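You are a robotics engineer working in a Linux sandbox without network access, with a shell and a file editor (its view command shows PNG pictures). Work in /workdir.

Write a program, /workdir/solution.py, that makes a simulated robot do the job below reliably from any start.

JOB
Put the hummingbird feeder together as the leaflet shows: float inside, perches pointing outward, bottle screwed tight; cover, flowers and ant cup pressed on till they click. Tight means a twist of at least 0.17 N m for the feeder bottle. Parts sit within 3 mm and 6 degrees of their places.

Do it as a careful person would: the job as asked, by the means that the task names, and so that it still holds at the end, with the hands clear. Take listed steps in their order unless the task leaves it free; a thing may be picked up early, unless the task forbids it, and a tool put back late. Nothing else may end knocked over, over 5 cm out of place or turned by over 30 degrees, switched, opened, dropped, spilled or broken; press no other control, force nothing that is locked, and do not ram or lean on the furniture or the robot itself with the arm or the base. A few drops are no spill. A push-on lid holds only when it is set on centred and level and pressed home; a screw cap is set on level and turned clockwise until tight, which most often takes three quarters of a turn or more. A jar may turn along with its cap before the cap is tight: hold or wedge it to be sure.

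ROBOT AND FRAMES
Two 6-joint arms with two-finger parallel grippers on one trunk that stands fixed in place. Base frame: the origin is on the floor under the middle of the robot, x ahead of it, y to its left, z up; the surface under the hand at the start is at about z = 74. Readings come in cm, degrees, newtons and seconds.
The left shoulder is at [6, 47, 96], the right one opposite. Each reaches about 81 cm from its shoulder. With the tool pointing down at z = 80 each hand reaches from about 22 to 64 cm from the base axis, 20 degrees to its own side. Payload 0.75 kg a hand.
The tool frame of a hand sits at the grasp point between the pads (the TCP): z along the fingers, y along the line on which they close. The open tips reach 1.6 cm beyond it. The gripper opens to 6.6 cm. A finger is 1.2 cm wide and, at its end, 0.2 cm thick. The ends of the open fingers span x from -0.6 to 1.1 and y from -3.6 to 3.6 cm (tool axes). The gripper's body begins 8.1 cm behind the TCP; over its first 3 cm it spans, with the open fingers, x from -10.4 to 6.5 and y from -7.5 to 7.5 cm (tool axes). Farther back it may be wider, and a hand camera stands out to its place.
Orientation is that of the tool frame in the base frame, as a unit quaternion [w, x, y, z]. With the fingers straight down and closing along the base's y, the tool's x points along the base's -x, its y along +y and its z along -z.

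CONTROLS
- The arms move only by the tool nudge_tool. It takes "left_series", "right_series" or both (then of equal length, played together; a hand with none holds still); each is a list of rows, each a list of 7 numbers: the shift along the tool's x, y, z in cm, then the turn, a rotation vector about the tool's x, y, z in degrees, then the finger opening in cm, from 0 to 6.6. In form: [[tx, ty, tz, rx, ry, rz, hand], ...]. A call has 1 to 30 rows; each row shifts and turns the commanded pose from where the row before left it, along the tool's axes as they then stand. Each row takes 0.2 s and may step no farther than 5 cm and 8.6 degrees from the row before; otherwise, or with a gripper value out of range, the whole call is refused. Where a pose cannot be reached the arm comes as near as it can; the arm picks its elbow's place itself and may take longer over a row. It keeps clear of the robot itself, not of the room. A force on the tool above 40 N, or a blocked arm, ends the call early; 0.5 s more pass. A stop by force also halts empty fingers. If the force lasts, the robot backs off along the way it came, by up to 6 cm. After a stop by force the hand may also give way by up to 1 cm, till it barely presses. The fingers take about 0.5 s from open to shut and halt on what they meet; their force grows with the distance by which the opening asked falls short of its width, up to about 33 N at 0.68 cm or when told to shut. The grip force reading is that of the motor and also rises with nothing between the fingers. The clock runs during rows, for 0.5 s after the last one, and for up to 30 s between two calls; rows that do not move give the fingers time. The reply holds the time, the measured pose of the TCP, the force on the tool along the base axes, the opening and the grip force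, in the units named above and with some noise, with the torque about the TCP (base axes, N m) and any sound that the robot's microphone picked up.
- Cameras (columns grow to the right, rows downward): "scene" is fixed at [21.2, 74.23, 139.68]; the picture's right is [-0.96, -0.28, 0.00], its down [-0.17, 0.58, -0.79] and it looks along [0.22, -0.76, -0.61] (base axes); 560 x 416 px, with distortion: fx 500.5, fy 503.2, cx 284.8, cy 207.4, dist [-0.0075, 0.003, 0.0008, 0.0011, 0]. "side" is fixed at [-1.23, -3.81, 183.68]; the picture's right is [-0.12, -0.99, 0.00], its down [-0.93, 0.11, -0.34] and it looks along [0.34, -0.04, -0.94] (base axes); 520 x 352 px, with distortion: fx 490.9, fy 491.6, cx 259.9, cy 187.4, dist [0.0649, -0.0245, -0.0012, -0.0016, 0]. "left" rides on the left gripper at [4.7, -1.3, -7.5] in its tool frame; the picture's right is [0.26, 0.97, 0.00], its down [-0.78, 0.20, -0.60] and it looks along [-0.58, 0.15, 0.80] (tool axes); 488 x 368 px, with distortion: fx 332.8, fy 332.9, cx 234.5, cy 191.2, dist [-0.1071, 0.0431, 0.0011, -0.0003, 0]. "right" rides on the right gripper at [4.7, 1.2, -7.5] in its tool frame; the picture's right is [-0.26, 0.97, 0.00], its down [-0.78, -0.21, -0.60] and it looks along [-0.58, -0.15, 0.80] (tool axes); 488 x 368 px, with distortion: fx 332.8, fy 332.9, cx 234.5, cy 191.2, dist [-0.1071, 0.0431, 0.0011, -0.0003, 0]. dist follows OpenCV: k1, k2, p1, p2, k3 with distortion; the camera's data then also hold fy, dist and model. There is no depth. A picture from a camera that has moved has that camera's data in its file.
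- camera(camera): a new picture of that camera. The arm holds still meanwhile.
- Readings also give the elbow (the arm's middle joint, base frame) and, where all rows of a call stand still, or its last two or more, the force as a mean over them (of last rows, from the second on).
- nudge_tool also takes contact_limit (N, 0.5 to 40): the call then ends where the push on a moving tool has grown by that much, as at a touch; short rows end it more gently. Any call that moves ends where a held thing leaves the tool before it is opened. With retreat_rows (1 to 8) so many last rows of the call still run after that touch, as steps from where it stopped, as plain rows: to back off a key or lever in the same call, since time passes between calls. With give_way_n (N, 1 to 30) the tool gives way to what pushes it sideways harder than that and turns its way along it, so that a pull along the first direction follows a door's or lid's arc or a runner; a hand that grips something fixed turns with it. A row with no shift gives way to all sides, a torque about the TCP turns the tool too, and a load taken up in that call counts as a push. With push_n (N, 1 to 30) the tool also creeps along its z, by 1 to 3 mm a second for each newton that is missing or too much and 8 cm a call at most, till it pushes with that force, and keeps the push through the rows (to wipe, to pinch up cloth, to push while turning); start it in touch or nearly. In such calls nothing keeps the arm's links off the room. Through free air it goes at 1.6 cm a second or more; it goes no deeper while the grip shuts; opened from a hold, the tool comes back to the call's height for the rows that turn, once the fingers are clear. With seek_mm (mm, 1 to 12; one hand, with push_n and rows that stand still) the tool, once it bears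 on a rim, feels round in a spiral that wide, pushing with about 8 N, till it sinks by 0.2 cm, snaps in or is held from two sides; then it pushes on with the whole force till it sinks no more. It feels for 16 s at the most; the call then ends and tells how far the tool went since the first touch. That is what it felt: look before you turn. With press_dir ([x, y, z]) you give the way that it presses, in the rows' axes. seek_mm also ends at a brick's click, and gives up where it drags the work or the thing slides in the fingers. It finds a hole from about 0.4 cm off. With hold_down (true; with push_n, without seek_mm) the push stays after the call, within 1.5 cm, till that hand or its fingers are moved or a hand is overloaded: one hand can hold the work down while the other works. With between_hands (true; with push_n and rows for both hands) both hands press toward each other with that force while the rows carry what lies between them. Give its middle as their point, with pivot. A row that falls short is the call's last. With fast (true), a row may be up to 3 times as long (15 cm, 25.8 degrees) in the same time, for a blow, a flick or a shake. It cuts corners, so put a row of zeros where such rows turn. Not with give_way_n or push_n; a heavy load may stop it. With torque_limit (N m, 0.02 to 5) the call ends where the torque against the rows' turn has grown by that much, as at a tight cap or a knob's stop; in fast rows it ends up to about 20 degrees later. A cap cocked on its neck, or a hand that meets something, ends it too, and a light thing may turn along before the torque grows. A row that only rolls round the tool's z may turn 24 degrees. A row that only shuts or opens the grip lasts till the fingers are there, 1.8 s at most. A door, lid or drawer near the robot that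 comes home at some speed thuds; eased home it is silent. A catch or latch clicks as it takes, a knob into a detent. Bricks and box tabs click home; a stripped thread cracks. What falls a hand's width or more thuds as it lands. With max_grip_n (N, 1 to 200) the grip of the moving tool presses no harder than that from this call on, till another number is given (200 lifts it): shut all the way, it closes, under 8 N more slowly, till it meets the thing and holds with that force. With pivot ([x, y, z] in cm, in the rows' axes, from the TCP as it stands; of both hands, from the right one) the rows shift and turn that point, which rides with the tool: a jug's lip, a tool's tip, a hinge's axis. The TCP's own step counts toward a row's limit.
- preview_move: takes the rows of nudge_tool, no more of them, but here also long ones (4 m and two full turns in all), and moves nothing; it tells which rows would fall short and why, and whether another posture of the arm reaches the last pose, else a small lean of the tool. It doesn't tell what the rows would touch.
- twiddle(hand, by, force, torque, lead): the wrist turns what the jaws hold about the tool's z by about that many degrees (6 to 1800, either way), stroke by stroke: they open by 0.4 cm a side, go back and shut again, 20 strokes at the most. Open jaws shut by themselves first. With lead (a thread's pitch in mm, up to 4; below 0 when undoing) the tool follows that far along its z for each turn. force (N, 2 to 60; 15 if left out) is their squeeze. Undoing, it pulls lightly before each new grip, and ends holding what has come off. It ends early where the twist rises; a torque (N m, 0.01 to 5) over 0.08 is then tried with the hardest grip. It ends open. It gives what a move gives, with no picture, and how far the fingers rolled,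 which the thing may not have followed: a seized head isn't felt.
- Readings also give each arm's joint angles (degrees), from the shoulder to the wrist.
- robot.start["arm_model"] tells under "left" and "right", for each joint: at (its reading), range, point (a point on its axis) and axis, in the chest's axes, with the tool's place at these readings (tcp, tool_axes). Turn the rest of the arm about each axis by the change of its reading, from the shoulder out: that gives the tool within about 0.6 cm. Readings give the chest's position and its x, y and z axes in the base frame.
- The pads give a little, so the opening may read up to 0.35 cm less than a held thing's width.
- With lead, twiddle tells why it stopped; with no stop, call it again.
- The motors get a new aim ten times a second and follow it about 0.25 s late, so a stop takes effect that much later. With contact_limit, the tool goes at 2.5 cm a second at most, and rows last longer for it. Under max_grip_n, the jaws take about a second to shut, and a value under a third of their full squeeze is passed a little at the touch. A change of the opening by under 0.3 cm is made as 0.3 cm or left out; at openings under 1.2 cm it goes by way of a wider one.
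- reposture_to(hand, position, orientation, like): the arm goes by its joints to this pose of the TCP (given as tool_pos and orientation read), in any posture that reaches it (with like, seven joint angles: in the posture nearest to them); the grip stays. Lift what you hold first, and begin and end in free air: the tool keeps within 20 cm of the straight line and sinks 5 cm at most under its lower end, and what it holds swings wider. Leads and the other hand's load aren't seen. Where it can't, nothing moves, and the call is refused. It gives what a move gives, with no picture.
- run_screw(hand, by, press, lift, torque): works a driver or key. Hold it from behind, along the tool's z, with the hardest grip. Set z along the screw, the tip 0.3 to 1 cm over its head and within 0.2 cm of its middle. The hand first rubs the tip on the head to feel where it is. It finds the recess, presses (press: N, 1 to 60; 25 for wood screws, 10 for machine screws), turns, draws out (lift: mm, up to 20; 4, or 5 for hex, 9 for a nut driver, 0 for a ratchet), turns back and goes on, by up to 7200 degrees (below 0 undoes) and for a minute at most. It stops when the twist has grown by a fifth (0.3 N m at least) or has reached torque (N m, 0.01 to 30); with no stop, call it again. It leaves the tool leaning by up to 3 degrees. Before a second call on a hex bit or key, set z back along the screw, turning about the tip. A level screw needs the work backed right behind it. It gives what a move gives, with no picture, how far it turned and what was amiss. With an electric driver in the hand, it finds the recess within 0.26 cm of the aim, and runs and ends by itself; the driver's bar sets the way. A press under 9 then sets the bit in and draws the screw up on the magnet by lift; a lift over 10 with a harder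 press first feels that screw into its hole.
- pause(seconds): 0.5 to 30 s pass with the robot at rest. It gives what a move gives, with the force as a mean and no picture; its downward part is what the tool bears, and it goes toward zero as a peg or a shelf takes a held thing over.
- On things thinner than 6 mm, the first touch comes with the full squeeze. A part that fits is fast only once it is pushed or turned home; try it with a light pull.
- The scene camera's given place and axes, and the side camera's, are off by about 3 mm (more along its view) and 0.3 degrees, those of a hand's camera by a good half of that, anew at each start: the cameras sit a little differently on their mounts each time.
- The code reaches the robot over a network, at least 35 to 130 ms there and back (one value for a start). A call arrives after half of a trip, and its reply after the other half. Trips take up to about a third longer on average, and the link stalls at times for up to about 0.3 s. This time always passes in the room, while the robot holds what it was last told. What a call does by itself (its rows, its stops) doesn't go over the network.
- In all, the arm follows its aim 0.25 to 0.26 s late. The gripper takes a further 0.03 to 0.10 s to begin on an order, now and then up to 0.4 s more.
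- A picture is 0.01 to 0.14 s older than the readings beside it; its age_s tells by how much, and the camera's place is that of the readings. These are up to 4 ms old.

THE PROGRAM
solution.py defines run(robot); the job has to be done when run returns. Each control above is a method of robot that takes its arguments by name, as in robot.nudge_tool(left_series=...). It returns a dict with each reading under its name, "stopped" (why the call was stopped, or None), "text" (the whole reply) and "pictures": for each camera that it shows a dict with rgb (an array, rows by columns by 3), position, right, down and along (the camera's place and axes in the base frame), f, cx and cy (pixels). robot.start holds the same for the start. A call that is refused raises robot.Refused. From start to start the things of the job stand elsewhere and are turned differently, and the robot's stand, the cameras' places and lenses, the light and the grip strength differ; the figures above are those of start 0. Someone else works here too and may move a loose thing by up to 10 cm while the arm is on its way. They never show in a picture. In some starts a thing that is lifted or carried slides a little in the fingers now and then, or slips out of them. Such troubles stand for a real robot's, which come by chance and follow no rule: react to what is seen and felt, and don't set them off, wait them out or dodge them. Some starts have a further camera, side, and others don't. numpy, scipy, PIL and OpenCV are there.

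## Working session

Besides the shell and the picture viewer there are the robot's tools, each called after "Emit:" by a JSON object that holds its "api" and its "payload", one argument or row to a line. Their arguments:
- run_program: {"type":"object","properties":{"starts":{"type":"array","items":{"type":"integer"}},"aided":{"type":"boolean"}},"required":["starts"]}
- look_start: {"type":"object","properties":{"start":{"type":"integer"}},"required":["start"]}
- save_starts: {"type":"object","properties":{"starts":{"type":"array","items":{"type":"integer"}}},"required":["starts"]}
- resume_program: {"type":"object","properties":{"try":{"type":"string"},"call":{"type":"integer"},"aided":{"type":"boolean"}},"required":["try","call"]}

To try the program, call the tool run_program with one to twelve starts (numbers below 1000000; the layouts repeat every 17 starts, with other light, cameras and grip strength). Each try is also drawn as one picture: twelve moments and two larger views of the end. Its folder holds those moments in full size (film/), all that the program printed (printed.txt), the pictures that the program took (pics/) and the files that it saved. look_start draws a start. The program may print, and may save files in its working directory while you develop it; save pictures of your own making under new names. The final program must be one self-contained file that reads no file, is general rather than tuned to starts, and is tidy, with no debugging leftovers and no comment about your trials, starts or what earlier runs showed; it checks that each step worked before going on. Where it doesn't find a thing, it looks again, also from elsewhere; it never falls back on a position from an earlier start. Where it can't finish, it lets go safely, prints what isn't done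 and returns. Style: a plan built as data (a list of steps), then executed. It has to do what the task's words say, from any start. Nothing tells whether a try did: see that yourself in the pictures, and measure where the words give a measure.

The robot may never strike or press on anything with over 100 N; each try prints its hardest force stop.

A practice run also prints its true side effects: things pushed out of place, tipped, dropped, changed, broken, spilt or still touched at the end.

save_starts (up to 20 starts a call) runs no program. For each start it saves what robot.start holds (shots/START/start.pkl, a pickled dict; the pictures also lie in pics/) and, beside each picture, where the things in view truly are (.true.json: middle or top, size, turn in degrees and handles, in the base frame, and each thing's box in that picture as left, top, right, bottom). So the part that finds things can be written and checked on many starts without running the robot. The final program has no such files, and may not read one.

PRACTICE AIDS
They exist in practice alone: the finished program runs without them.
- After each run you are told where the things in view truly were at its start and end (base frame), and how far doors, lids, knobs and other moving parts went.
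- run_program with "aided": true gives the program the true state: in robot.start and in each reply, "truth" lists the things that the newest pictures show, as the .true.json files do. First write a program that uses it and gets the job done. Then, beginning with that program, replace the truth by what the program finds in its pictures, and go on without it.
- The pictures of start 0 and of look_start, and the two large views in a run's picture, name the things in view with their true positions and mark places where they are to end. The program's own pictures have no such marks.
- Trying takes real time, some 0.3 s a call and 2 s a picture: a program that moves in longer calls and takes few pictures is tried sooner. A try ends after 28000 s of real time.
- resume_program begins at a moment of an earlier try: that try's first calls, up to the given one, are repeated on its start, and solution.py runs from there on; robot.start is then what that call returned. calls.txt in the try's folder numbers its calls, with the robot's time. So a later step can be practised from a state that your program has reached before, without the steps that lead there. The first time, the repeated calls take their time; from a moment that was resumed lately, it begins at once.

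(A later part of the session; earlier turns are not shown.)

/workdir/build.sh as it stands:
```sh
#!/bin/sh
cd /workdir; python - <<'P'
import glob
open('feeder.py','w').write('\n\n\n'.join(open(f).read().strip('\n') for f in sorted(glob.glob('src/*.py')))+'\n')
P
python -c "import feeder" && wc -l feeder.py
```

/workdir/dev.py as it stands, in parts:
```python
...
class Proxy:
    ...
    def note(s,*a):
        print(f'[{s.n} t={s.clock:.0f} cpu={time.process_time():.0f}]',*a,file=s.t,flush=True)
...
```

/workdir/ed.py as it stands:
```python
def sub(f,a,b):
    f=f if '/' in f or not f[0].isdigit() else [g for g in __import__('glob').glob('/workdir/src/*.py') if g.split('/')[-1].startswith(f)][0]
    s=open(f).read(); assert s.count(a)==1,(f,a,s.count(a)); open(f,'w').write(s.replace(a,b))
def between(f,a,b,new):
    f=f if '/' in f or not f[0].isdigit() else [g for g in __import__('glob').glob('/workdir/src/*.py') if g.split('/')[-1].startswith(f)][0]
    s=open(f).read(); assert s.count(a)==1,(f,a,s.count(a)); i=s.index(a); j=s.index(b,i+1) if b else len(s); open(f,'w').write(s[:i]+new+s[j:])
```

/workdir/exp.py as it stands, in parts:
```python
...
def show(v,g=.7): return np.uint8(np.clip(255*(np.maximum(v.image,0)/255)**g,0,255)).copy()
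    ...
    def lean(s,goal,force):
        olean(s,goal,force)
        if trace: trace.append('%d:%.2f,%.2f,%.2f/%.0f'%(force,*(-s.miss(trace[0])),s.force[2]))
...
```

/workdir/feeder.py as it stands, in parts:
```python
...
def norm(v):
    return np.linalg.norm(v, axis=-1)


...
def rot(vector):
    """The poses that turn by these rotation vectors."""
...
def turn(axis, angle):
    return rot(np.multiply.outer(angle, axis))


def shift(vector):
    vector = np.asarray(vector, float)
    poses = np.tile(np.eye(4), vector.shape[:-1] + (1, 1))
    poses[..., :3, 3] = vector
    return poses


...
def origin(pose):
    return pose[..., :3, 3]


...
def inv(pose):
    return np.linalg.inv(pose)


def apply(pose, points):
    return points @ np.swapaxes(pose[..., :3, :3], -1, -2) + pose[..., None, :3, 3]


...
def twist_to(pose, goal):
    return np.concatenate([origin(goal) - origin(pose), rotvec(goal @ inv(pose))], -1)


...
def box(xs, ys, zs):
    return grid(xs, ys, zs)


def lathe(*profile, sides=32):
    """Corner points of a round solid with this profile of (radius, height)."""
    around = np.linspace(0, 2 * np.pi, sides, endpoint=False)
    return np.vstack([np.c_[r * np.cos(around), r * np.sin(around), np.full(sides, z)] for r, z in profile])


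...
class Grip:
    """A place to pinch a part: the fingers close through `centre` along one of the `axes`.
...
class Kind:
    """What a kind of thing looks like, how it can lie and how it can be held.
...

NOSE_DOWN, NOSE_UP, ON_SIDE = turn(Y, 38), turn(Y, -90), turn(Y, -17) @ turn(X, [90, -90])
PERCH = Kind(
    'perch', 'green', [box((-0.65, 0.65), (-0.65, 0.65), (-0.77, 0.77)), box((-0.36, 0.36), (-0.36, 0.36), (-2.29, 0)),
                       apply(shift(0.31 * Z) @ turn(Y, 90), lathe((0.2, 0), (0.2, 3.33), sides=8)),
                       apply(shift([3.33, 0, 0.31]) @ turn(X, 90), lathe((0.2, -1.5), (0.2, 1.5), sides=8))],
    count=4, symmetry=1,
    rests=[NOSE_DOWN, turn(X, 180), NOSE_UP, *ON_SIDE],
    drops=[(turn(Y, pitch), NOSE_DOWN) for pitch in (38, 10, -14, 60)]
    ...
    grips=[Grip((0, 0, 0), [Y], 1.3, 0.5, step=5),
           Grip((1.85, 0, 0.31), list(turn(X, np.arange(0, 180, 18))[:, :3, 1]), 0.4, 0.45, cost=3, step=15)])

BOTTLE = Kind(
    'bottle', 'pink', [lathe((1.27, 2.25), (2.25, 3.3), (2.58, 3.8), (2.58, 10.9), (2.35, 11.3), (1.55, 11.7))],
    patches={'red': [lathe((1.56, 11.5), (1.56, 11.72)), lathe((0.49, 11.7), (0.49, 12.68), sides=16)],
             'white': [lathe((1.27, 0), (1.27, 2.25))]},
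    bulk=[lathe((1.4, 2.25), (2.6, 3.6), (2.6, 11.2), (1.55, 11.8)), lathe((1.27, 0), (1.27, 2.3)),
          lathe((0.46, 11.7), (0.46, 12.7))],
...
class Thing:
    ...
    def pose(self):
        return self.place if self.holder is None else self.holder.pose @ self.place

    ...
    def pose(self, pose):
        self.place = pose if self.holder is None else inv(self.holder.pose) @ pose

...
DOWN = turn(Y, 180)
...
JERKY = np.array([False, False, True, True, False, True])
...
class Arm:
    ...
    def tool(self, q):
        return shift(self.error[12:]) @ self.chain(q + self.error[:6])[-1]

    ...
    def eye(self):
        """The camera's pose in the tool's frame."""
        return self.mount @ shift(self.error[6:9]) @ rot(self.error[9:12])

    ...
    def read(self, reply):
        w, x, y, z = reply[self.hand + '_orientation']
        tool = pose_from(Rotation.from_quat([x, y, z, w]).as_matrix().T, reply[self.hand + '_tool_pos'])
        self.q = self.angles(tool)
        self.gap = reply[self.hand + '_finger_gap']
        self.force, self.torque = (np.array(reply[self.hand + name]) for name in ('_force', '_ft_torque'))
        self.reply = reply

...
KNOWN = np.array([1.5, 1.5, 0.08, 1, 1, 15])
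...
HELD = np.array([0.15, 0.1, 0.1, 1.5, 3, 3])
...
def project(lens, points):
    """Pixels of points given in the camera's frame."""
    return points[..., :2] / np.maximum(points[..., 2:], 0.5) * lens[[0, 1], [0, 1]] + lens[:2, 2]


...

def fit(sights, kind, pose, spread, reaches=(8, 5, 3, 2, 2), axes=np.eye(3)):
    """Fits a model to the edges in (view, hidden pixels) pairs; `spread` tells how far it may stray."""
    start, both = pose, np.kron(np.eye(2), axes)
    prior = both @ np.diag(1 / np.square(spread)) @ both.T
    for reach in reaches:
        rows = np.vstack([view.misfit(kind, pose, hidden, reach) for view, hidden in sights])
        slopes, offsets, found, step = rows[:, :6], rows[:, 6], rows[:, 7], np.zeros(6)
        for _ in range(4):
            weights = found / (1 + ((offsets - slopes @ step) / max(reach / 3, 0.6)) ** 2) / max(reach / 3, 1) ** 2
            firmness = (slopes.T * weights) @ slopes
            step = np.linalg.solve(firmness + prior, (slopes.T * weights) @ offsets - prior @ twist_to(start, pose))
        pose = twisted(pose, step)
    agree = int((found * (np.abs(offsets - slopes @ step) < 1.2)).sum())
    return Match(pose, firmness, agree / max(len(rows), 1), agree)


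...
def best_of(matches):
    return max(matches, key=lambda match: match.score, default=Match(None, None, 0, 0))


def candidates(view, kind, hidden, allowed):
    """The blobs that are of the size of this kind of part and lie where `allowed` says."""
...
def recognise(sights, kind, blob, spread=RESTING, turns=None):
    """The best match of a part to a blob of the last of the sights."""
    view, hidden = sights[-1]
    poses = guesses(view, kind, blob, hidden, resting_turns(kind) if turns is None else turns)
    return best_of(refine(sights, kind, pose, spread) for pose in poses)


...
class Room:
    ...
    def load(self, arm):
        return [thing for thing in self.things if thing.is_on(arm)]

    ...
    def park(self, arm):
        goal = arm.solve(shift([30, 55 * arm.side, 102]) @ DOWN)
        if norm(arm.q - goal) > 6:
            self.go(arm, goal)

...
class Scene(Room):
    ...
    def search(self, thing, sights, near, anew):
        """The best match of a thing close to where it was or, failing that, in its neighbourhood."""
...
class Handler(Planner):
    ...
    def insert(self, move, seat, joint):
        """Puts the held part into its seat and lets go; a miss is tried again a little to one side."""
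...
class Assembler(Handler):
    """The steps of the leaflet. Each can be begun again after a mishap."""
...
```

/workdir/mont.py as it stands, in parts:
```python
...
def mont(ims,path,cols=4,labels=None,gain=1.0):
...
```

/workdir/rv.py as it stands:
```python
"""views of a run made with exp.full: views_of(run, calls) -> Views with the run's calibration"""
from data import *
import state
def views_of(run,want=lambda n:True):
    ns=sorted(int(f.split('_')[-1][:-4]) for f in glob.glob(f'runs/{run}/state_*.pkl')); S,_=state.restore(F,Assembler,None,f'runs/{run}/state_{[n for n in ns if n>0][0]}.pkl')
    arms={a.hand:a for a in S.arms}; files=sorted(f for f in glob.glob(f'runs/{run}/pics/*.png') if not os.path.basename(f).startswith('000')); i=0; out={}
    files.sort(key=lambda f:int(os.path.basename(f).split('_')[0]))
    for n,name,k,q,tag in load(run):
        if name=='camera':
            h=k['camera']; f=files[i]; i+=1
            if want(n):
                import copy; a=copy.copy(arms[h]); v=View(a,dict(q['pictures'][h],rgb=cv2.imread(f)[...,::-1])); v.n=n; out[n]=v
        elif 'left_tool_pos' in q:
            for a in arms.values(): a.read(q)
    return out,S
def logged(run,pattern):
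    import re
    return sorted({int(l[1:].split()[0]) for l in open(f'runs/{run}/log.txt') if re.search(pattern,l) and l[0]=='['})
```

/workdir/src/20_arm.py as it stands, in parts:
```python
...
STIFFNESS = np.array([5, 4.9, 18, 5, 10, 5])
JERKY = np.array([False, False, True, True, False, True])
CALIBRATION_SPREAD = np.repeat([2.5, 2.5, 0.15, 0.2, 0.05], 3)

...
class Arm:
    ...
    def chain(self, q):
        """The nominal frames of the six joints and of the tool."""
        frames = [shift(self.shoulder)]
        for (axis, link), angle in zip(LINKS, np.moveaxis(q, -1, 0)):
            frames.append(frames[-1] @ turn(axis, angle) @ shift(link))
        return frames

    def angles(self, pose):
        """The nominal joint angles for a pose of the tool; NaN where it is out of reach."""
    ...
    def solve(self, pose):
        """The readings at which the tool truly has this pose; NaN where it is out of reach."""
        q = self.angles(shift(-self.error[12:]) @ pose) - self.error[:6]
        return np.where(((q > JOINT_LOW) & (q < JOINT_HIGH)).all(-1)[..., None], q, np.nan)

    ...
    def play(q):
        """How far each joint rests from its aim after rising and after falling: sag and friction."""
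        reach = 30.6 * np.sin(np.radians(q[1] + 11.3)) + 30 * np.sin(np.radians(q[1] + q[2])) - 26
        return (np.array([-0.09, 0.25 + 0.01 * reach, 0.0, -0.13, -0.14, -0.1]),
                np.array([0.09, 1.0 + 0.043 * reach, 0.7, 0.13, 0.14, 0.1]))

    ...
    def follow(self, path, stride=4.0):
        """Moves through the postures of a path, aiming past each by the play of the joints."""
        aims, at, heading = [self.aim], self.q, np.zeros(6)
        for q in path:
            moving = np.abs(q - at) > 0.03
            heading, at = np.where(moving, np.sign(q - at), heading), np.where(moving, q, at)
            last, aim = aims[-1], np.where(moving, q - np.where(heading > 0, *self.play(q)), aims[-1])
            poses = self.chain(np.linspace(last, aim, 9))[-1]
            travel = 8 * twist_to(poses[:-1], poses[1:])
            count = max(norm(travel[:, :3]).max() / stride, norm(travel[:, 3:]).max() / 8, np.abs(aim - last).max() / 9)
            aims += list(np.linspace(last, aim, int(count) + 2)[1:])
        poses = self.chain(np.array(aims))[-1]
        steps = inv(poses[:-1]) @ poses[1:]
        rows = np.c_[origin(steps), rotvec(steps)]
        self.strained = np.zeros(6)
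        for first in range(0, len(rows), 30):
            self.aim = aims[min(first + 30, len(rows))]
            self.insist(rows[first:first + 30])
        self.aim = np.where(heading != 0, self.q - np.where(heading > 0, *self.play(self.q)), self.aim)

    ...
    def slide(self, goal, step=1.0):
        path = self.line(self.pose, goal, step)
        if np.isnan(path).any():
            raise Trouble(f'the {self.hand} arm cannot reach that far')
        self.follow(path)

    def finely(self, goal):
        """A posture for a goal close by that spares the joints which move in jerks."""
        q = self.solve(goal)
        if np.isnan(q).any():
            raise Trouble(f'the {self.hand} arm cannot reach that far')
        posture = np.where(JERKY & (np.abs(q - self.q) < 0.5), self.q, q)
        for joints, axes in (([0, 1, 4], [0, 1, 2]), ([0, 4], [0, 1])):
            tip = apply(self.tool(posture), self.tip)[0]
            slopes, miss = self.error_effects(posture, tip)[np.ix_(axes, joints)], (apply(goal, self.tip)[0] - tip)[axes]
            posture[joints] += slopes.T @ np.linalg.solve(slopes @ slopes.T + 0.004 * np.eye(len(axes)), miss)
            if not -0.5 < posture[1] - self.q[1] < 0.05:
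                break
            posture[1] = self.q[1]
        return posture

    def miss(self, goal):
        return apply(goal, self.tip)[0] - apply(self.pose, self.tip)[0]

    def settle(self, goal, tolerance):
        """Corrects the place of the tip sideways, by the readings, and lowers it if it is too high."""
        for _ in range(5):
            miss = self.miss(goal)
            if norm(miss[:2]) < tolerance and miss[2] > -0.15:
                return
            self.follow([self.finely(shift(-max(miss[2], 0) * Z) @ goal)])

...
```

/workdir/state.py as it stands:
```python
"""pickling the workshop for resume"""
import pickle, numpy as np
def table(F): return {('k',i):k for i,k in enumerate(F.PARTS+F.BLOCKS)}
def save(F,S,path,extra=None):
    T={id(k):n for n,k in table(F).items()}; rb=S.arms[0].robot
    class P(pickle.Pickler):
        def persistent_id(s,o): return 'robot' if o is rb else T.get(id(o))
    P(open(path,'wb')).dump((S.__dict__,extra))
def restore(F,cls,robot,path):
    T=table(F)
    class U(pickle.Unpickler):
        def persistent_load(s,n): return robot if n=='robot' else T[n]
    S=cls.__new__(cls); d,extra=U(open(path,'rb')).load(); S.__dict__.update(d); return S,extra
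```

```bash
cd /workdir; cat sh1.py | head -70; grep -n "measure_held perch\|MOVE.*perch\|SINK" runs/016_start6/log.txt | cut -c1-170 | sed -n 7,40p
```

```text
from rv import *
from scipy.optimize import least_squares
def bevel(xs,ys,zs,b):
    lo,hi=np.array([xs,ys,zs],float).T; c=grid(*np.c_[lo+b,hi-b]); d=np.vstack([np.eye(3),-np.eye(3),unit(grid((-1,1),(-1,1),(-1,1)))]+[np.roll(unit(grid((-1,1),(-1,1),[0])),k,1) for k in range(3)])
    return (c[:,None]+b*d).reshape(-1,3)
def perch(t):
    a,h,b,p,pb,rz,rr,tx,tl,tr=t
    return [bevel((-a,a),(-a,a),(-h,h),b),bevel((-p,p),(-p,p),(-2.3,0),pb),apply(shift(rz*Z)@turn(Y,90),lathe((rr,0),(rr,tx),sides=12)),apply(shift([tx,0,rz])@turn(X,90),lathe((tr,-tl),(tr,tl),sides=12))]
def sd(lens,T,solids,pts):
    out=[]
    for s in solids:
        px=project(lens,apply(T,s)); h=px[cv2.convexHull(np.float32(px),returnPoints=False).ravel()]; e=np.roll(h,-1,0)-h; k=norm(e)>1e-3
        n=unit(e[k][:,::-1]*[1,-1]); out.append((pts@n.T-(h[k]*n).sum(1)).max(1))
    return np.min(out,0)
def targets(v,kind,pose,hidden,reach=3):
    out=[]
    for colour,solids in((kind.colour,kind.solids),*kind.patches.items()):
        P,N=v.outline(pose,solids); px=project(v.lens,P); o,f=v.edges(px,N,colour,reach); t=px+N*o[:,None]; f&=sample(hidden,t[:,None])[:,0]==0; out.append(t[f])
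    return out
def bundle(data,build,t0,sig):
    t=np.array(t0,float); d=0.; poses=[p for v,p,h,sp in data]; p0=list(poses)
    for it in range(6):
        kind=build(t); H=np.diag(np.r_[1/np.square(sig),1.]); g=np.r_[(np.array(t0)-t)/np.square(sig),-d]; keep=[]; allr=[]
        for i,(v,_,hid,sp) in enumerate(data):
            T=targets(v,kind,poses[i],hid,4 if it<2 else 3); E=inv(v.camera)
            def res(kind,pose): return np.concatenate([sd(v.lens,E@pose,s,p) for s,p in zip([kind.solids]+list(kind.patches.values()),T) if len(p)])
            if it==0 or i==0: kinds=[build(t+.01*e) for e in np.eye(len(t))]
            r=res(kind,poses[i]); Jt=np.array([(res(k,poses[i])-r)/.01 for k in kinds]+[-np.ones(len(r))]).T; Jp=np.array([(res(kind,twisted(poses[i],e*.01))-r)/.01 for e in np.eye(6)]).T; r=r-d
            w=1/(1+(r/.7)**2)*min(1,40/len(r))/.25; A=(Jp.T*w)@Jp+np.diag(1/np.square(sp)); B=(Jp.T*w)@Jt; b=-(Jp.T*w)@r-twist_to(p0[i],poses[i])/np.square(sp)
            H+=(Jt.T*w)@Jt-B.T@np.linalg.solve(A,B); g+=-(Jt.T*w)@r-B.T@np.linalg.solve(A,b); keep.append((A,B,b)); allr.append(r)
        s=np.linalg.solve(H,g); t+=s[:-1]; d+=s[-1]
        poses=[twisted(p,np.linalg.solve(A,b-B@s)) for p,(A,B,b) in zip(poses,keep)]
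        print(it,t.round(3),'px bias %.2f'%d,'med|r| %.2f'%np.median(abs(np.concatenate(allr))))
    print('sd',np.sqrt(np.diag(np.linalg.inv(H))).round(3)); return t,poses
if __name__=='__main__':
    np.set_printoptions(precision=3)
    data=[]
    for run in('016_start6','016_start13'):
        ns=logged(run,'locate perch True'); V,S=views_of(run,lambda n:n in ns)
        for v in V.values():
            for blob in candidates(v,PERCH,v.blocked,lambda s:norm(s-origin(v.camera))<24):
                m=recognise([(v,v.blocked)],PERCH,blob)
                if m.score>.72: data.append((v,m.pose,v.blocked,np.array([1,1,.15,2,2,10])))
    for run in RUNS[:6]:
        for v in views(run,['perch'])[0]:
            for blob in candidates(v,PERCH,v.blocked,lambda s:norm(s-origin(v.camera))<24):
                m=recognise([(v,v.blocked)],PERCH,blob)
                if m.score>.72: data.append((v,m.pose,v.blocked,np.array([1,1,.15,2,2,10])))
    print(len(data))
    t,poses=bundle(data,lambda t:Kind('p','green',perch(t)),[.7,.8,.1,.4,.08,.3,.2,3.3,1.5,.2],[.03,.03,.1,.1,.1,.1,.05,.03,.02,.05])
    print(np.percentile([np.degrees(np.arcsin(-p[2,0])) for p in poses if p[2,2]>.5],[10,30,50,70,90]))
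94:[278 t=399 cpu=27] MOVE next_move 2.4 perch right w 1.3 tilts 13 25 from [ 27.4  -18.82  74.54] up [-0.62  0.    0.79] to [25.16  3.37 76.58] 
98:[288 t=416 cpu=27] measure_held perch True [0.09 0.02 0.09 0.88 4.76 0.19] share 0.90 pts 143
99:[290 t=419 cpu=27] measure_held perch True [ 0.01  0.   -0.08  1.92  1.7  -0.05] share 0.91 pts 144
101:[293 t=422 cpu=27] measure_held perch True [-0.02 -0.01 -0.06  0.36  0.32  0.13] share 0.62 pts 99
103:[302 t=430 cpu=28] SINK 1.40 snapped False 0:-0.03,-0.04,1.44/3 1:-0.02,-0.02,1.43/6 5:-0.01,0.06,1.40/10 0:-0.15,-0.27,0.72/-0
104:[305 t=433 cpu=28] measure_held perch True [-0.03 -0.   -0.1   0.94  0.62  0.05] share 0.59 pts 93
107:[309 t=440 cpu=28] measure_held perch True [ 0.04  0.02  0.24  0.67  2.13 -1.07] share 0.77 pts 124
109:[312 t=442 cpu=28] measure_held perch True [ 0.02  0.01 -0.01 -0.07 -2.65  0.66] share 0.88 pts 141
111:[319 t=449 cpu=28] SINK 1.54 snapped False 0:0.08,0.17,1.55/2 0:0.08,0.19,1.54/5 3:0.07,0.20,1.54/9 0:0.07,0.20,1.54/5
112:[322 t=452 cpu=29] measure_held perch True [-0.04  0.    0.04  0.8   1.61 -0.7 ] share 0.65 pts 106
114:[325 t=455 cpu=29] measure_held perch True [ 0.03 -0.02 -0.09  0.46 -0.8   0.64] share 0.90 pts 145
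116:[330 t=460 cpu=29] SINK 1.50 snapped False 0:0.07,0.11,1.87/-0 0:0.05,0.05,1.55/1 0:0.08,0.12,1.50/4 1:0.12,0.27,1.50/14 0:0.17,0.35,1.47/5
117:[333 t=463 cpu=29] measure_held perch True [ 0.01  0.03  0.02  0.54 -0.09 -0.02] share 0.86 pts 137
119:[336 t=466 cpu=29] measure_held perch True [-0.02 -0.01 -0.01 -0.06 -0.77 -0.15] share 0.90 pts 146
121:[342 t=472 cpu=29] SINK 1.51 snapped False 0:-0.01,0.14,1.84/1 0:-0.10,-0.05,1.54/2 0:-0.08,-0.01,1.51/6 3:-0.04,0.14,1.51/8 0:-0.05,0.16,1.51/2
122:[345 t=474 cpu=30] measure_held perch True [ 0.03 -0.01  0.06  1.4   1.89 -0.12] share 0.85 pts 137
124:[348 t=477 cpu=30] measure_held perch True [-0.01  0.01 -0.01 -0.33 -1.19  0.38] share 0.85 pts 136
126:[355 t=484 cpu=30] SINK 1.59 snapped False 0:0.01,0.04,1.61/3 0:0.00,0.06,1.60/6 3:0.00,0.11,1.59/9 0:0.00,0.11,1.60/7
127:[358 t=487 cpu=30] measure_held perch True [-0.03  0.01 -0.01  1.09  1.14 -0.53] share 0.79 pts 130
129:[361 t=490 cpu=30] measure_held perch True [ 0.05  0.   -0.05  0.29 -0.67  0.17] share 0.87 pts 141
131:[370 t=499 cpu=30] SINK 1.51 snapped False 0:0.05,0.02,1.75/0 0:0.10,0.14,1.65/-0 0:0.11,0.16,1.63/1 1:0.02,0.17,1.53/4 1:0.00,0.18,1.52/6 5:-0.02,0.19,1.51/8 0:-0.03
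134:[375 t=508 cpu=31] measure_held perch True [-0.01 -0.01 -0.01  0.29  0.47  0.12] share 0.88 pts 146
137:[382 t=515 cpu=32] MOVE next_move 1.8 perch right w 1.3 tilts 23 15 from [ 33.92 -46.15  74.54] up [-0.62 -0.    0.79] to [36.62  3.19 76.57] 
141:[391 t=527 cpu=32] measure_held perch True [-0.06  0.    0.02 -0.35 -0.78 -0.07] share 1.00 pts 37
142:[393 t=533 cpu=32] measure_held perch True [ 0.04 -0.02  0.    0.41  0.57  0.23] share 1.00 pts 38
144:[396 t=535 cpu=33] measure_held perch False [ 0.  0.  0. -0.  0.  0.] share 0.30 pts 11
147:[401 t=545 cpu=33] measure_held perch True [ 0.01  0.01 -0.01  0.64 -0.07 -0.58] share 0.95 pts 37
150:[408 t=552 cpu=35] MOVE next_move 1.8 perch right w 1.3 tilts 22 15 from [ 51.94 -55.93  74.5 ] up [-0.61 -0.    0.79] to [36.74  3.15 76.67] 
153:[409 t=555 cpu=35] MOVE next_move 1.8 perch right w 1.3 tilts 22 15 from [ 51.94 -55.93  74.5 ] up [-0.61 -0.    0.79] to [36.74  3.15 76.67] 
156:[410 t=558 cpu=36] MOVE next_move 1.8 perch right w 1.3 tilts 22 15 from [ 51.94 -55.93  74.5 ] up [-0.61 -0.    0.79] to [36.74  3.15 76.67] 
166:[419 t=566 cpu=36] measure_held perch True [ 0.04  0.06  0.02  0.08  0.26 -0.07] share 0.88 pts 38
168:[421 t=573 cpu=37] measure_held perch True [-0.01  0.    0.04  0.53  0.18  0.84] share 0.95 pts 40
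172:[424 t=575 cpu=37] measure_held perch False [ 0.  0.  0. -0.  0.  0.] share 0.40 pts 17
178:[428 t=584 cpu=37] measure_held perch True [-0.01  0.03 -0.02  0.55  0.75 -0.47] share 0.95 pts 40
```

```bash
cd /workdir; cat > /tmp/p.py <<'E'
from ed import *
sub('00','''def lathe(*profile''','''def bevelled(xs, ys, zs, bevel):
    limits = np.array([xs, ys, zs], float)
    return np.vstack([box(*limits + np.outer(1 - axis, [bevel, -bevel])) for axis in np.eye(3)])


def lathe(*profile''')
between('10',"PERCH = Kind(","    count=4, symmetry=1",'''PERCH = Kind(
    'perch', 'green', [bevelled((-0.68, 0.68), (-0.68, 0.68), (-0.8, 0.8), 0.07),
                       bevelled((-0.39, 0.39), (-0.39, 0.39), (-2.3, 0), 0.05),
                       apply(shift(0.32 * Z) @ turn(Y, 90), lathe((0.205, 0), (0.205, 3.31), sides=12)),
                       apply(shift([3.31, 0, 0.32]) @ turn(X, 90), lathe((0.21, -1.5), (0.21, 1.5), sides=12))],
''')
sub('10','Grip((1.85, 0, 0.31)','Grip((1.85, 0, 0.32)')
sub('10','NOSE_DOWN, NOSE_UP, ON_SIDE = turn(Y, 38)','NOSE_DOWN, NOSE_UP, ON_SIDE = turn(Y, 37.8)')
between('10',"    'bottle', 'pink'","    bulk=[lathe((1.4, 2.25)",'''    'bottle', 'pink', [lathe((1.15, 2.1), (2.28, 3.34), (2.58, 3.95), (2.58, 10.8), (2.25, 11.34), (1.47, 11.7))],
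    patches={'red': [lathe((1.57, 11.58), (1.57, 11.68)), lathe((0.48, 11.7), (0.48, 12.68), sides=16)],
             'white': [lathe((1.24, 0), (1.24, 2.1))]},
''')
sub('30','''def fit(sights, kind, pose, spread, reaches=(8, 5, 3, 2, 2), axes=np.eye(3)):
    """Fits a model to the edges in (view, hidden pixels) pairs; `spread` tells how far it may stray."""''','''def fit(sights, kind, pose, spread, reaches=(8, 5, 3, 2, 2), axes=np.eye(3), worth=np.inf):
    """Fits a model to the edges in (view, hidden pixels) pairs.

    `spread` tells how far it may stray along and about the `axes`; the edges count as `worth` points at the most.
    """''')
sub('30','''            firmness = (slopes.T * weights) @ slopes
''','''            weights *= min(1, worth / (found.sum() + 1))
            firmness = (slopes.T * weights) @ slopes
''')
E
cp feeder.py scratch/feeder_old.py; python /tmp/p.py; ./build.sh
cat > h1.py <<'E'
from rv import *
import re
OLD=Kind('perch', 'green', [box((-0.65, 0.65), (-0.65, 0.65), (-0.77, 0.77)), box((-0.36, 0.36), (-0.36, 0.36), (-2.29, 0)),
                       apply(shift(0.31 * Z) @ turn(Y, 90), lathe((0.2, 0), (0.2, 3.33), sides=8)),
                       apply(shift([3.33, 0, 0.31]) @ turn(X, 90), lathe((0.2, -1.5), (0.2, 1.5), sides=8))])
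for run in ('016_start6','016_start13'):
    L=[l for l in open(f'runs/{run}/log.txt') if re.search('locate perch True|measure_held perch|grip (left|right)',l)]
    calls={n:q for n,_,_,q,_ in load(run)}
    V,S=views_of(run,lambda n:n in {int(l[1:].split()[0]) for l in L}); place=None; cnt=0
    for l in L:
        n=int(l[1:].split()[0])
        if 'locate' in l: lastv=V[n]; seen=True
        elif 'grip' in l and 'lastv' in dir() and seen:
            seen=False; v=lastv; a=v.arm; a.read(calls[n]); 
            if abs(a.gap-1.3)>.3: place=None; continue
            m=best_of(recognise([(v,v.blocked)],PERCH,b,KNOWN) for b in candidates(v,PERCH,v.blocked,lambda s:norm(s-origin(a.pose))<4))
            if m.pose is None: place=None; continue
            place=inv(a.pose)@m.pose; cnt=0; print(run,n,'score %.2f'%m.score,'pitch',np.degrees(np.arcsin(-m.pose[2,0])).round(1),'place',origin(place),place[:3,0])
        elif 'measure' in l and place is not None and cnt<4:
            cnt+=1; v=V[n]; T=v.arm.tool(v.q); out=[]
            for kind,worth in ((OLD,np.inf),(PERCH,np.inf),(PERCH,25)):
                m=fit([(v,v.blocked)],kind,T@place,HELD,(12,8,5,3,2),T[:3,:3],worth); p=inv(T)@m.pose
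                out.append('%s tip %s %.2f/%d'%(twist_to(place,p)[3:].round(1),apply(p,-2.3*Z)[0]-apply(place,-2.3*Z)[0],m.share,m.points))
            print('  ',n,' | '.join(out))
E
python h1.py
```

```text
1869 feeder.py
016_start6 286 score 0.91 pitch 38.0 place [ 0.36 -0.08  0.97] [0.92 0.01 0.4 ]
   288 [-0.7  2.3 -0.4] tip [-0.02  0.06  0.03] 0.89/143 | [-0.1 -1.1 -0.8] tip [-0.09  0.06 -0.1 ] 0.94/149 | [-0.  -0.3 -0.7] tip [-0.08  0.05 -0.03] 0.93/151
   290 [ 0.4  1.2 -0.2] tip [-0.05  0.02 -0.01] 0.86/139 | [-0.  -1.4 -0.7] tip [-0.09  0.05 -0.13] 0.98/156 | [ 0.  -0.3 -0.5] tip [-0.08  0.04 -0.03] 0.97/154
   293 [ 0.5 -2.  -0.4] tip [-0.14  0.02 -0.14] 0.63/103 | [ 0.4 -1.5 -0.4] tip [-0.1   0.02 -0.11] 0.66/105 | [ 0.1 -0.7 -0.5] tip [-0.09  0.03 -0.03] 0.68/108
   305 [ 1.2 -4.8 -0.7] tip [-0.21  0.   -0.2 ] 0.68/109 | [ 0.6 -2.8 -0.7] tip [-0.13  0.03 -0.17] 0.73/115 | [ 0.2 -1.6 -0.8] tip [-0.12  0.03 -0.04] 0.73/115
016_start6 389 score 0.95 pitch 37.7 place [0.2  0.01 0.98] [-0.97 -0.    0.26]
   391 [-1.2 -0.2 -0.3] tip [ 0.   -0.04 -0.01] 1.00/37 | [ 0.1 -0.1  0.3] tip [-0.02 -0.06  0.03] 1.00/38 | [ 0.1 -0.1  0.1] tip [-0.02 -0.05  0.03] 1.00/38
   393 [-1.2 -0.2  0.2] tip [ 0.   -0.04 -0.01] 1.00/37 | [ 0.  -0.   0.5] tip [-0.01 -0.05  0.01] 0.97/37 | [0.1 0.1 0.4] tip [-0.01 -0.05  0.03] 1.00/38
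   396 [-0.2  0.1  0.8] tip [-0.02  0.02  0.03] 0.33/13 | [-0.1  0.2  0.2] tip [-0.01  0.01  0.02] 0.32/12 | [-0.1  0.2  0.2] tip [-0.01  0.01  0.02] 0.32/12
   401 [-0.3  0.1  0.5] tip [ 0.01 -0.06 -0.01] 0.92/36 | [0.6 0.1 1. ] tip [-0.   -0.06  0.01] 0.92/36 | [0.4 0.2 0.8] tip [ 0.   -0.06  0.01] 0.92/36
016_start6 417 score 0.87 pitch 37.6 place [ 0.26 -0.06  1.05] [-0.97 -0.01  0.25]
   419 [-0.1  0.2 -0.2] tip [ 0.07 -0.   -0.02] 0.93/40 | [ 0.1  0.1 -0.2] tip [ 0.06 -0.   -0.01] 0.95/41 | [ 0.1  0.  -0. ] tip [ 0.06  0.   -0.  ] 0.93/41
   421 [-0.5  0.2 -0.4] tip [ 0.07  0.01 -0.03] 0.95/40 | [ 0.  -0.1 -0.2] tip [ 0.06  0.01 -0.01] 0.95/40 | [-0.  -0.  -0.2] tip [ 0.06  0.01 -0.01] 0.95/40
   424 [-0.   0.   0.1] tip [ 0.06  0.   -0.01] 0.40/17 | [ 0.  -0.2  0.1] tip [ 0.04  0.   -0.  ] 0.37/15 | [ 0.  -0.2  0.1] tip [ 0.04  0.   -0.  ] 0.37/15
   428 [-0.1 -0.   0. ] tip [ 0.07  0.   -0.03] 0.95/41 | [-0.  -0.2  0.1] tip [ 0.05  0.01 -0.01] 0.93/40 | [ 0.1 -0.1 -0. ] tip [ 0.05  0.   -0.  ] 0.93/41
016_start6 442 score 0.85 pitch 37.7 place [ 0.21 -0.16  1.1 ] [-0.97 -0.    0.25]
   444 [-0.8  0.1  0.6] tip [ 0.    0.11 -0.06] 0.88/35 | [-0.2 -0.1  0.6] tip [-0.03  0.1  -0.01] 0.90/36 | [-0.1  0.   0.6] tip [-0.02  0.1  -0.01] 0.97/37
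   446 [-1.6 -0.2 -0.4] tip [ 0.    0.13 -0.06] 1.00/37 | [-0.9 -0.3 -0.3] tip [-0.01  0.12 -0.04] 1.00/38 | [-0.7 -0.3 -0.3] tip [-0.02  0.12 -0.02] 1.00/39
   449 [ 0.  -0.1 -0.3] tip [-0.04 -0.    0.02] 0.30/12 | [ 0.   0.3 -0.7] tip [-0.03  0.03  0.01] 0.32/12 | [ 0.   0.3 -0.7] tip [-0.03  0.03  0.01] 0.32/12
   453 [-0.5 -0.4 -0.2] tip [-0.    0.1  -0.03] 0.88/35 | [-0.3 -0.6 -0. ] tip [-0.03  0.11  0.01] 0.87/33 | [-0.4 -0.7  0.3] tip [-0.03  0.11  0.01] 0.87/33
016_start13 344 score 0.95 pitch 37.4 place [ 0.22 -0.03  1.  ] [-0.97 -0.01  0.26]
   346 [-0.4 -0.1  0.4] tip [ 0.    0.02 -0.01] 0.52/24 | [0.2 0.  1. ] tip [-0.03  0.02  0.02] 0.56/25 | [0.1 0.  0.9] tip [-0.02  0.02  0.02] 0.56/25
   348 [-0.6  4.7  0.1] tip [0.24 0.07 0.26] 0.84/48 | [-0.2  3.8  0.6] tip [0.19 0.05 0.36] 0.95/55 | [0.2 3.3 0.7] tip [0.26 0.08 0.1 ] 0.67/37
   351 [-0.4  5.   0.4] tip [0.45 0.12 0.04] 0.30/19 | [-0.5  5.   0.3] tip [0.45 0.14 0.05] 0.31/19 | [-0.5  5.   0.3] tip [0.45 0.14 0.05] 0.31/19
   355 [-0.6  4.6 -0.2] tip [0.23 0.06 0.28] 0.77/44 | [-0.3  4.2  0.3] tip [0.2  0.05 0.35] 0.88/49 | [-0.1  3.7  1. ] tip [0.27 0.08 0.09] 0.61/34
016_start13 370 score 0.91 pitch 37.5 place [ 0.16 -0.01  1.09] [-0.97 -0.    0.25]
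   372 [-0.3 -0.2  0.4] tip [-0.    0.01 -0.02] 0.88/38 | [ 0.7 -0.2  0.9] tip [-0.02 -0.   -0.  ] 0.88/35 | [ 0.5 -0.2  0.5] tip [-0.02 -0.    0.  ] 0.85/35
   374 [-0.9  0.3 -0.4] tip [ 0.01  0.02 -0.05] 0.98/41 | [ 0.1  0.3 -0.2] tip [ 0.    0.01 -0.02] 1.00/43 | [0.2 0.3 0.4] tip [-0.    0.01 -0.02] 1.00/41
   377 [-0.  -0.3  0.5] tip [-0.03  0.   -0.  ] 0.29/12 | [ 0.1  0.1 -0.1] tip [-0.01 -0.   -0.01] 0.25/10 | [ 0.1  0.1 -0.1] tip [-0.01 -0.   -0.01] 0.25/10
   381 [-0.7  1.8  1.1] tip [0.05 0.02 0.1 ] 0.96/44 | [0.7 1.8 2.1] tip [0.03 0.   0.13] 0.98/47 | [0.1 1.7 2. ] tip [0.04 0.02 0.11] 0.94/44
016_start13 423 score 0.92 pitch 37.5 place [ 0.18 -0.02  0.93] [-0.97 -0.    0.26]
   425 [-0.4  0.2  0.6] tip [-0.    0.02 -0.06] 0.90/37 | [0.5 0.2 0.8] tip [-0.01  0.02 -0.05] 0.93/39 | [0.3 0.1 0.6] tip [-0.02  0.02 -0.03] 0.90/36
   427 [-0.4 -0.2 -0.8] tip [-0.03  0.01  0.02] 0.90/36 | [ 0.3 -0.   0.9] tip [-0.04  0.02  0.02] 0.88/37 | [ 0.1 -0.   0.6] tip [-0.04  0.02  0.02] 0.88/37
   430 [-1.2 -0.5 -1.4] tip [-0.03  0.04  0.  ] 0.65/26 | [ 0.  -0.9  1.1] tip [-0.07  0.02  0.01] 0.59/23 | [ 0.2 -0.7  1.3] tip [-0.06  0.01  0.01] 0.60/24
```

```bash
cd /workdir; cat > h2.py <<'E'
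from rv import *
ims=[]
for run,ns in (('016_start13',(346,348,351)),('016_start6',(393,396,293))):
    V,S=views_of(run,lambda n:n in ns)
    for n in ns:
        v=V[n]; c=project(v.lens,apply(inv(v.arm.eye),np.array([.2,0,1.5])))[0].astype(int); im=show(v,.5)
        sl=np.s_[c[1]-70:c[1]+70,c[0]-70:c[0]+70]; ims.append(cv2.resize(im[sl],None,fx=3,fy=3,interpolation=cv2.INTER_CUBIC))
        print(n,v.image[c[1]-12:c[1]+20:5,c[0]].round().tolist())
mont(ims,'view/a.png',3,['']*6)
E
python h2.py
```

```text
346 [[1.0, 3.0, 2.0], [1.0, 2.0, 1.0], [1.0, 3.0, 1.0], [1.0, 4.0, 1.0], [3.0, 6.0, 4.0], [4.0, 8.0, 4.0], [4.0, 11.0, 5.0]]
348 [[19.0, 77.0, 41.0], [18.0, 74.0, 38.0], [18.0, 74.0, 38.0], [30.0, 79.0, 53.0], [32.0, 49.0, 41.0], [27.0, 39.0, 32.0], [28.0, 42.0, 34.0]]
351 [[3.0, 4.0, 1.0], [3.0, 5.0, 1.0], [3.0, 6.0, 3.0], [7.0, 14.0, 7.0], [13.0, 21.0, 14.0], [9.0, 19.0, 10.0], [9.0, 18.0, 10.0]]
393 [[7.0, 30.0, 8.0], [7.0, 30.0, 9.0], [8.0, 29.0, 8.0], [7.0, 29.0, 7.0], [16.0, 37.0, 20.0], [22.0, 37.0, 29.0], [37.0, 50.0, 45.0]]
396 [[2.0, 6.0, 1.0], [2.0, 7.0, 2.0], [2.0, 7.0, 2.0], [2.0, 6.0, 1.0], [8.0, 19.0, 9.0], [17.0, 28.0, 21.0], [29.0, 40.0, 35.0]]
293 [[3.0, 12.0, 4.0], [3.0, 12.0, 5.0], [2.0, 10.0, 4.0], [2.0, 6.0, 2.0], [2.0, 4.0, 1.0], [3.0, 5.0, 3.0], [1.0, 2.0, 1.0]]
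```

View /workdir/view/a.png

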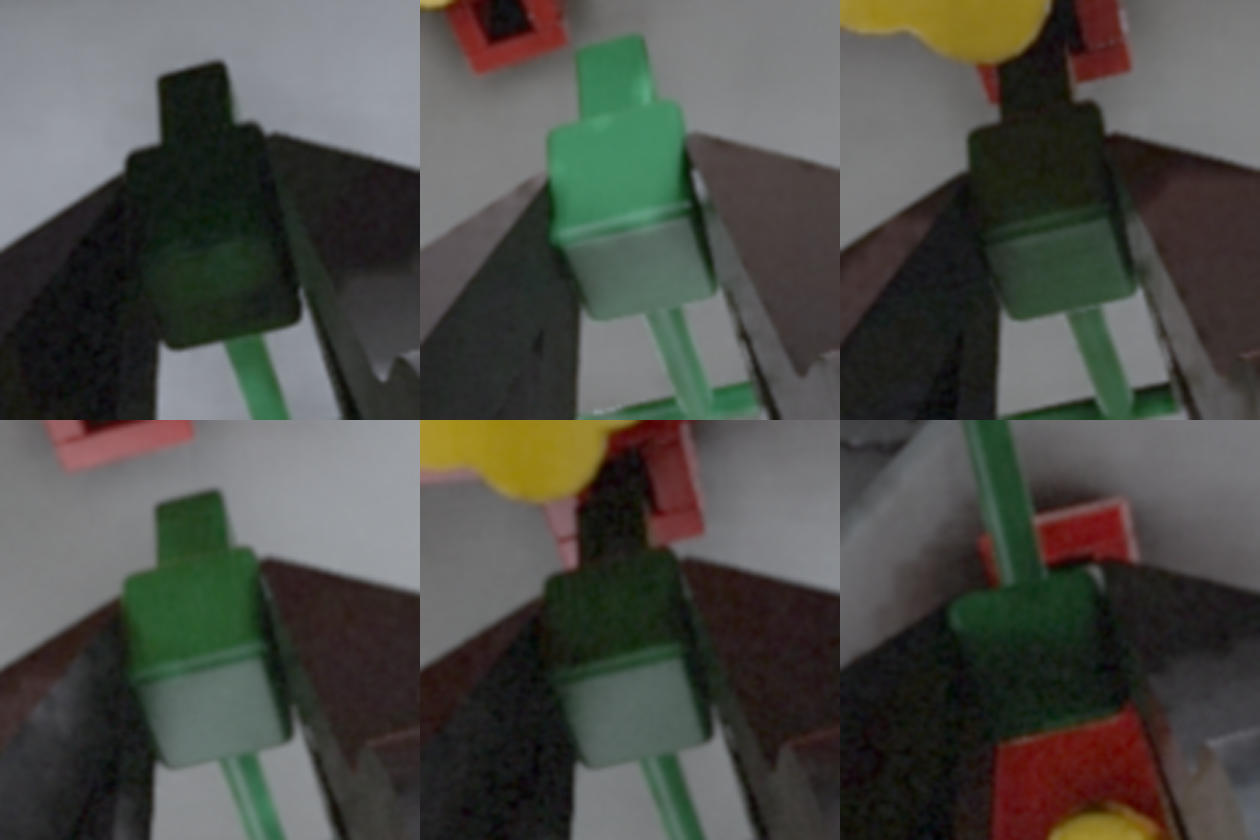

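```bash
cd /workdir; python - <<'E'
import json,glob
for s in (1,2,6,7):
    T={}
    for f in glob.glob(f'shots/{s}/pics/*.true.json'):
        d=json.load(open(f)); d=d if isinstance(d,list) else d.get('things',d)
        for t in d: T[(t['name'],tuple(t.get('centre',t.get('top',[]))))]=t
    print(s,[(k[0][-7:],k[1]) for k in T])
print(list(T.values())[:2])
E
cat rp.py
```

```text
1 [('er base', (44.1, 11.1, 75.3)), ('r float', (28.2, 27.6, 74.9)), ('r perch', (39.3, -3.4, 74.5)), ('r perch', (31.0, -28.9, 74.5)), ('r perch', (37.9, -27.2, 74.5)), ('r perch', (26.7, -7.1, 74.5)), ('r cover', (35.6, 40.7, 75.5)), (' flower', (49.1, 27.0, 75.2)), (' flower', (59.2, 45.8, 75.2)), (' flower', (38.0, 27.4, 75.2)), (' flower', (41.2, 53.0, 75.2)), (' bottle', (54.2, -16.3, 76.6)), ('ant cup', (41.9, -13.6, 75.9)), ('h block', (33.5, -13.0, 74.9)), ('r block', (48.5, 39.0, 74.8)), ('e block', (47.5, -6.0, 74.9))]
2 [('er base', (37.4, 5.3, 75.3)), ('r float', (26.9, 22.0, 74.9)), ('r perch', (40.2, -13.2, 74.5)), ('r perch', (26.5, -42.9, 74.5)), ('r perch', (25.3, -23.2, 74.5)), ('r perch', (25.5, -16.7, 74.5)), ('r cover', (35.4, 36.1, 75.5)), (' flower', (59.1, 37.5, 75.2)), (' flower', (57.1, 33.1, 75.2)), (' flower', (37.0, 49.0, 75.2)), (' flower', (37.4, 22.8, 75.2)), (' bottle', (56.5, -25.8, 76.6)), ('ant cup', (42.2, -25.0, 75.9)), ('e block', (47.5, -16.0, 74.9)), ('h block', (33.5, -23.0, 74.9)), ('r block', (48.5, 29.0, 74.8))]
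6 [('er base', (35.4, -2.6, 75.3)), ('r float', (28.2, 24.0, 74.9)), ('r perch', (57.5, -25.1, 74.5)), ('r perch', (33.6, -45.9, 74.5)), ('r perch', (26.7, -18.7, 74.5)), ('r perch', (25.7, -40.5, 74.5)), ('r cover', (34.7, 36.8, 75.5)), (' flower', (46.2, 37.9, 75.2)), (' flower', (37.6, 14.0, 75.2)), (' flower', (51.7, 11.7, 75.2)), (' flower', (51.8, 3.9, 75.2)), (' bottle', (62.3, -37.2, 76.6)), ('ant cup', (63.9, -27.1, 75.9)), ('h block', (33.5, -28.0, 74.9)), ('e block', (47.5, -21.0, 74.9)), ('r block', (48.5, 24.0, 74.8))]
7 [('er base', (46.5, 9.0, 75.3)), ('r float', (44.8, 22.1, 74.9)), ('r perch', (58.8, 2.5, 74.5)), ('r perch', (30.5, 7.1, 74.5)), ('r perch', (40.9, -34.8, 74.5)), ('r perch', (31.4, -10.5, 74.5)), ('r cover', (38.6, 41.4, 75.5)), (' flower', (62.3, 41.3, 75.2)), (' flower', (31.6, 24.5, 75.2)), (' flower', (55.0, 22.3, 75.2)), (' flower', (58.8, 29.8, 75.2)), (' bottle', (70.4, -25.6, 76.6)), ('ant cup', (50.5, -22.3, 75.9)), ('h block', (38.5, -18.0, 74.9)), ('e block', (52.5, -11.0, 74.9)), ('r block', (53.5, 34.0, 74.8))]
[{'name': 'feeder base', 'centre': [46.5, 9.0, 75.3], 'size': [16.8, 16.8, 2.6], 'yaw': -90.0, 'tilt': 0, 'foot_top_z': [74.0, 76.6], 'box': [-23, -6, 90, 94]}, {'name': 'feeder float', 'centre': [44.8, 22.1, 74.9], 'size': [4.2, 4.0, 1.8], 'yaw': 121.0, 'tilt': 0, 'foot_top_z': [74.0, 75.8], 'box': [110, 8, 149, 48]}]
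"""replay commanded pose"""
import sys; from dev import *; import feeder as F; from feeder import *
import pickle
run=sys.argv[1]; a,b=int(sys.argv[2]),int(sys.argv[3]); hand=sys.argv[4]
class Rb: start=pickle.load(open('shots/%d/start.pkl'%(int(run.split('start')[1])%17),'rb'))
arm=Arm(Rb,hand); cmd=arm.chain(arm.q-np.mean(arm.play(arm.q),0))[-1]
for n,name,k,r,tag in load(run):
    if hand+'_series' not in k: continue
    rows=np.array(k[hand+'_series'])
    for row in rows: cmd=cmd@shift(row[:3])@rot(row[3:6])
    arm.read(r)
    if r['stopped']: cmd=arm.chain(arm.q)[-1]
    if a<=n<=b: print(n,len(rows),'q-cmd',arm.q-arm.angles(cmd),'play2',np.array(arm.play(arm.q))[:,1],'dz %.2f'%(arm.pose[2,3]-cmd[2,3]),'F',arm.force)
```

```bash
cd /workdir; cat > /tmp/p.py <<'E'
from ed import *
sub('20','''        aims, at, heading = [self.aim], self.q, np.zeros(6)
''','''        aims, at, heading = [self.aim.copy()], self.q, np.zeros(6)
''')
sub('20','''            last, aim = aims[-1], np.where(moving, q - np.where(heading > 0, *self.play(q)), aims[-1])
''','''            last, aim = aims[-1], np.where(moving, q - np.where(heading > 0, *self.play(q)), aims[-1])
            if not heading[1]:
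                aim[1] = q[1] - np.mean(self.play(q), 0)[1]
''')
sub('20','''[self.aim.copy()]''','''[self.aim]''')
sub('20','''JERKY = np.array([False, False, True, True, False, True])
''','''JERKY = np.array([0, 0, 0.5, 0.5, 0, 0.5])
''')
sub('20','''    def finely(self, goal):''','''    def finely(self, goal, spared=JERKY):''')
sub('20','''np.where(JERKY & (np.abs(q - self.q) < 0.5), self.q, q)''','''np.where(np.abs(q - self.q) < spared, self.q, q)''')
sub('20','''            if norm(miss[:2]) < tolerance and miss[2] > -0.15:
                return
            self.follow([self.finely(shift(-max(miss[2], 0) * Z) @ goal)])''','''            if norm(miss[:2]) < tolerance and -0.2 < miss[2] < 0.35:
                return
            self.follow([self.finely(shift(-miss[2] * (-0.2 < miss[2] < 0.35) * Z) @ goal, 2.5 * JERKY)])''')
E
python /tmp/p.py; ./build.sh
cat > e2.py <<'E'
from exp import *
def go(robot):
    P=Proxy(robot); S=Assembler(P); arm=S.arms[1]; me=int(os.getcwd().split('start')[1])
    cmd=[arm.chain(arm.aim)[-1]]; osend=arm.send
    def send(rows,**k):
        r=osend(rows,**k)
        for row in np.array(rows): cmd[0]=cmd[0]@shift(row[:3])@rot(row[3:6])
        return r
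    arm.send=send
    def say(t,g): P.note(t,'miss',-arm.miss(g),'tilt %.1f'%norm(twist_to(arm.pose,g)[3:]),'q-cmd',(arm.q-arm.angles(cmd[0]))[[0,1,2,4]],'q-aim',(arm.q-arm.aim)[[0,1,2,4]])
    of=arm.follow
    for x,tilt in ((41,0),(51,0),(57,0),(62,0),(66,-30),(50,25)):
        g=shift([x,-47,79.5])@turn(Y,tilt)@DOWN@turn(Z,30*me); arm.follow=of; arm.tip=np.array([0,0,3.])
        if np.isnan(arm.solve(shift(5*Z)@g)).any(): continue
        arm.follow([arm.solve(shift(5*Z)@g)]); arm.follow([arm.solve(shift(2*Z)@g)]); arm.slide(shift(.6*Z)@g); P.note('POSE',x,tilt,np.array(arm.play(arm.q))[:,1]); say('slid',g); P.pause(seconds=1.5); arm.send(np.zeros((1,6))); say('wait',g)
        def f(path,**k): of(path,**k); say('  settle',g)
        arm.follow=f; g=shift([.15,.1,0])@g; arm.settle(shift(.5*Z)@g,.05); h=-arm.miss(g)[2]
        for _ in range(6):
            arm.lean(shift((h-.22)*Z)@g,0); h=-arm.miss(g)[2]; say('  lean',g)
    arm.follow=of; S.park(arm)
E
cat > solution.py <<'E'
import sys; sys.path.insert(0,'/workdir')
from e2 import *
def run(robot): go(robot)
E
```

```text
1871 feeder.py
```

Emit:
{"api": "run_program", "payload": {
  "starts": [1],
  "aided": true
}}

```text
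start 1: the program ran to its end; ended at 89 s after 83 calls; force stops 0; side effects: none; picture: runs/018_start1/film.png
truly, at the start (base frame, cm): feeder base middle [44.1, 11.1, 75.3], turned -143.0 degrees; feeder float middle [28.2, 27.6, 74.9], turned 3.0 degrees; feeder perch middle [39.3, -3.4, 74.5], turned 109.0 degrees; feeder perch middle [31.0, -28.9, 74.5], turned -120.0 degrees; feeder perch middle [37.9, -27.2, 74.5], turned 90.0 degrees; feeder perch middle [26.7, -7.1, 74.5], turned 126.0 degrees; feeder cover middle [35.6, 40.7, 75.5], turned 52.0 degrees; feeder flower middle [49.1, 27.0, 75.2], turned 31.0 degrees; feeder flower middle [59.2, 45.8, 75.2], turned -112.0 degrees; feeder flower middle [38.0, 27.4, 75.2], turned 26.0 degrees; feeder flower middle [41.2, 53.0, 75.2], turned -92.0 degrees; feeder bottle middle [54.2, -16.3, 76.6], turned 53.0 degrees; ant cup middle [41.9, -13.6, 75.9], turned -2.0 degrees; perch block middle [33.5, -13.0, 74.9], turned -90.0 degrees; flower block middle [48.5, 39.0, 74.8], turned -90.0 degrees; bottle block middle [47.5, -6.0, 74.9], turned -90.0 degrees
truly, at the end (base frame, cm): feeder base middle [44.1, 11.1, 75.3], turned -143.0 degrees; feeder float middle [28.2, 27.6, 74.9], turned 3.0 degrees; feeder perch middle [39.3, -3.4, 74.5], turned 109.0 degrees; feeder perch middle [31.0, -28.9, 74.5], turned -120.0 degrees; feeder perch middle [37.9, -27.2, 74.5], turned 90.0 degrees; feeder perch middle [26.7, -7.1, 74.5], turned 126.0 degrees; feeder cover middle [35.6, 40.7, 75.5], turned 52.0 degrees; feeder flower middle [49.1, 27.0, 75.2], turned 31.0 degrees; feeder flower middle [59.2, 45.8, 75.2], turned -112.0 degrees; feeder flower middle [38.0, 27.4, 75.2], turned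 26.0 degrees; feeder flower middle [41.2, 53.0, 75.2], turned -92.0 degrees; feeder bottle middle [54.2, -16.3, 76.6], turned 53.0 degrees; ant cup middle [41.9, -13.6, 75.9], turned -2.0 degrees; flower block middle [48.5, 39.0, 74.8], turned -90.0 degrees; feeder leaflet middle [66.9, 14.0, 87.3], turned -90.0 degrees; bottle block middle [47.5, -6.0, 74.9], turned -90.0 degrees
```

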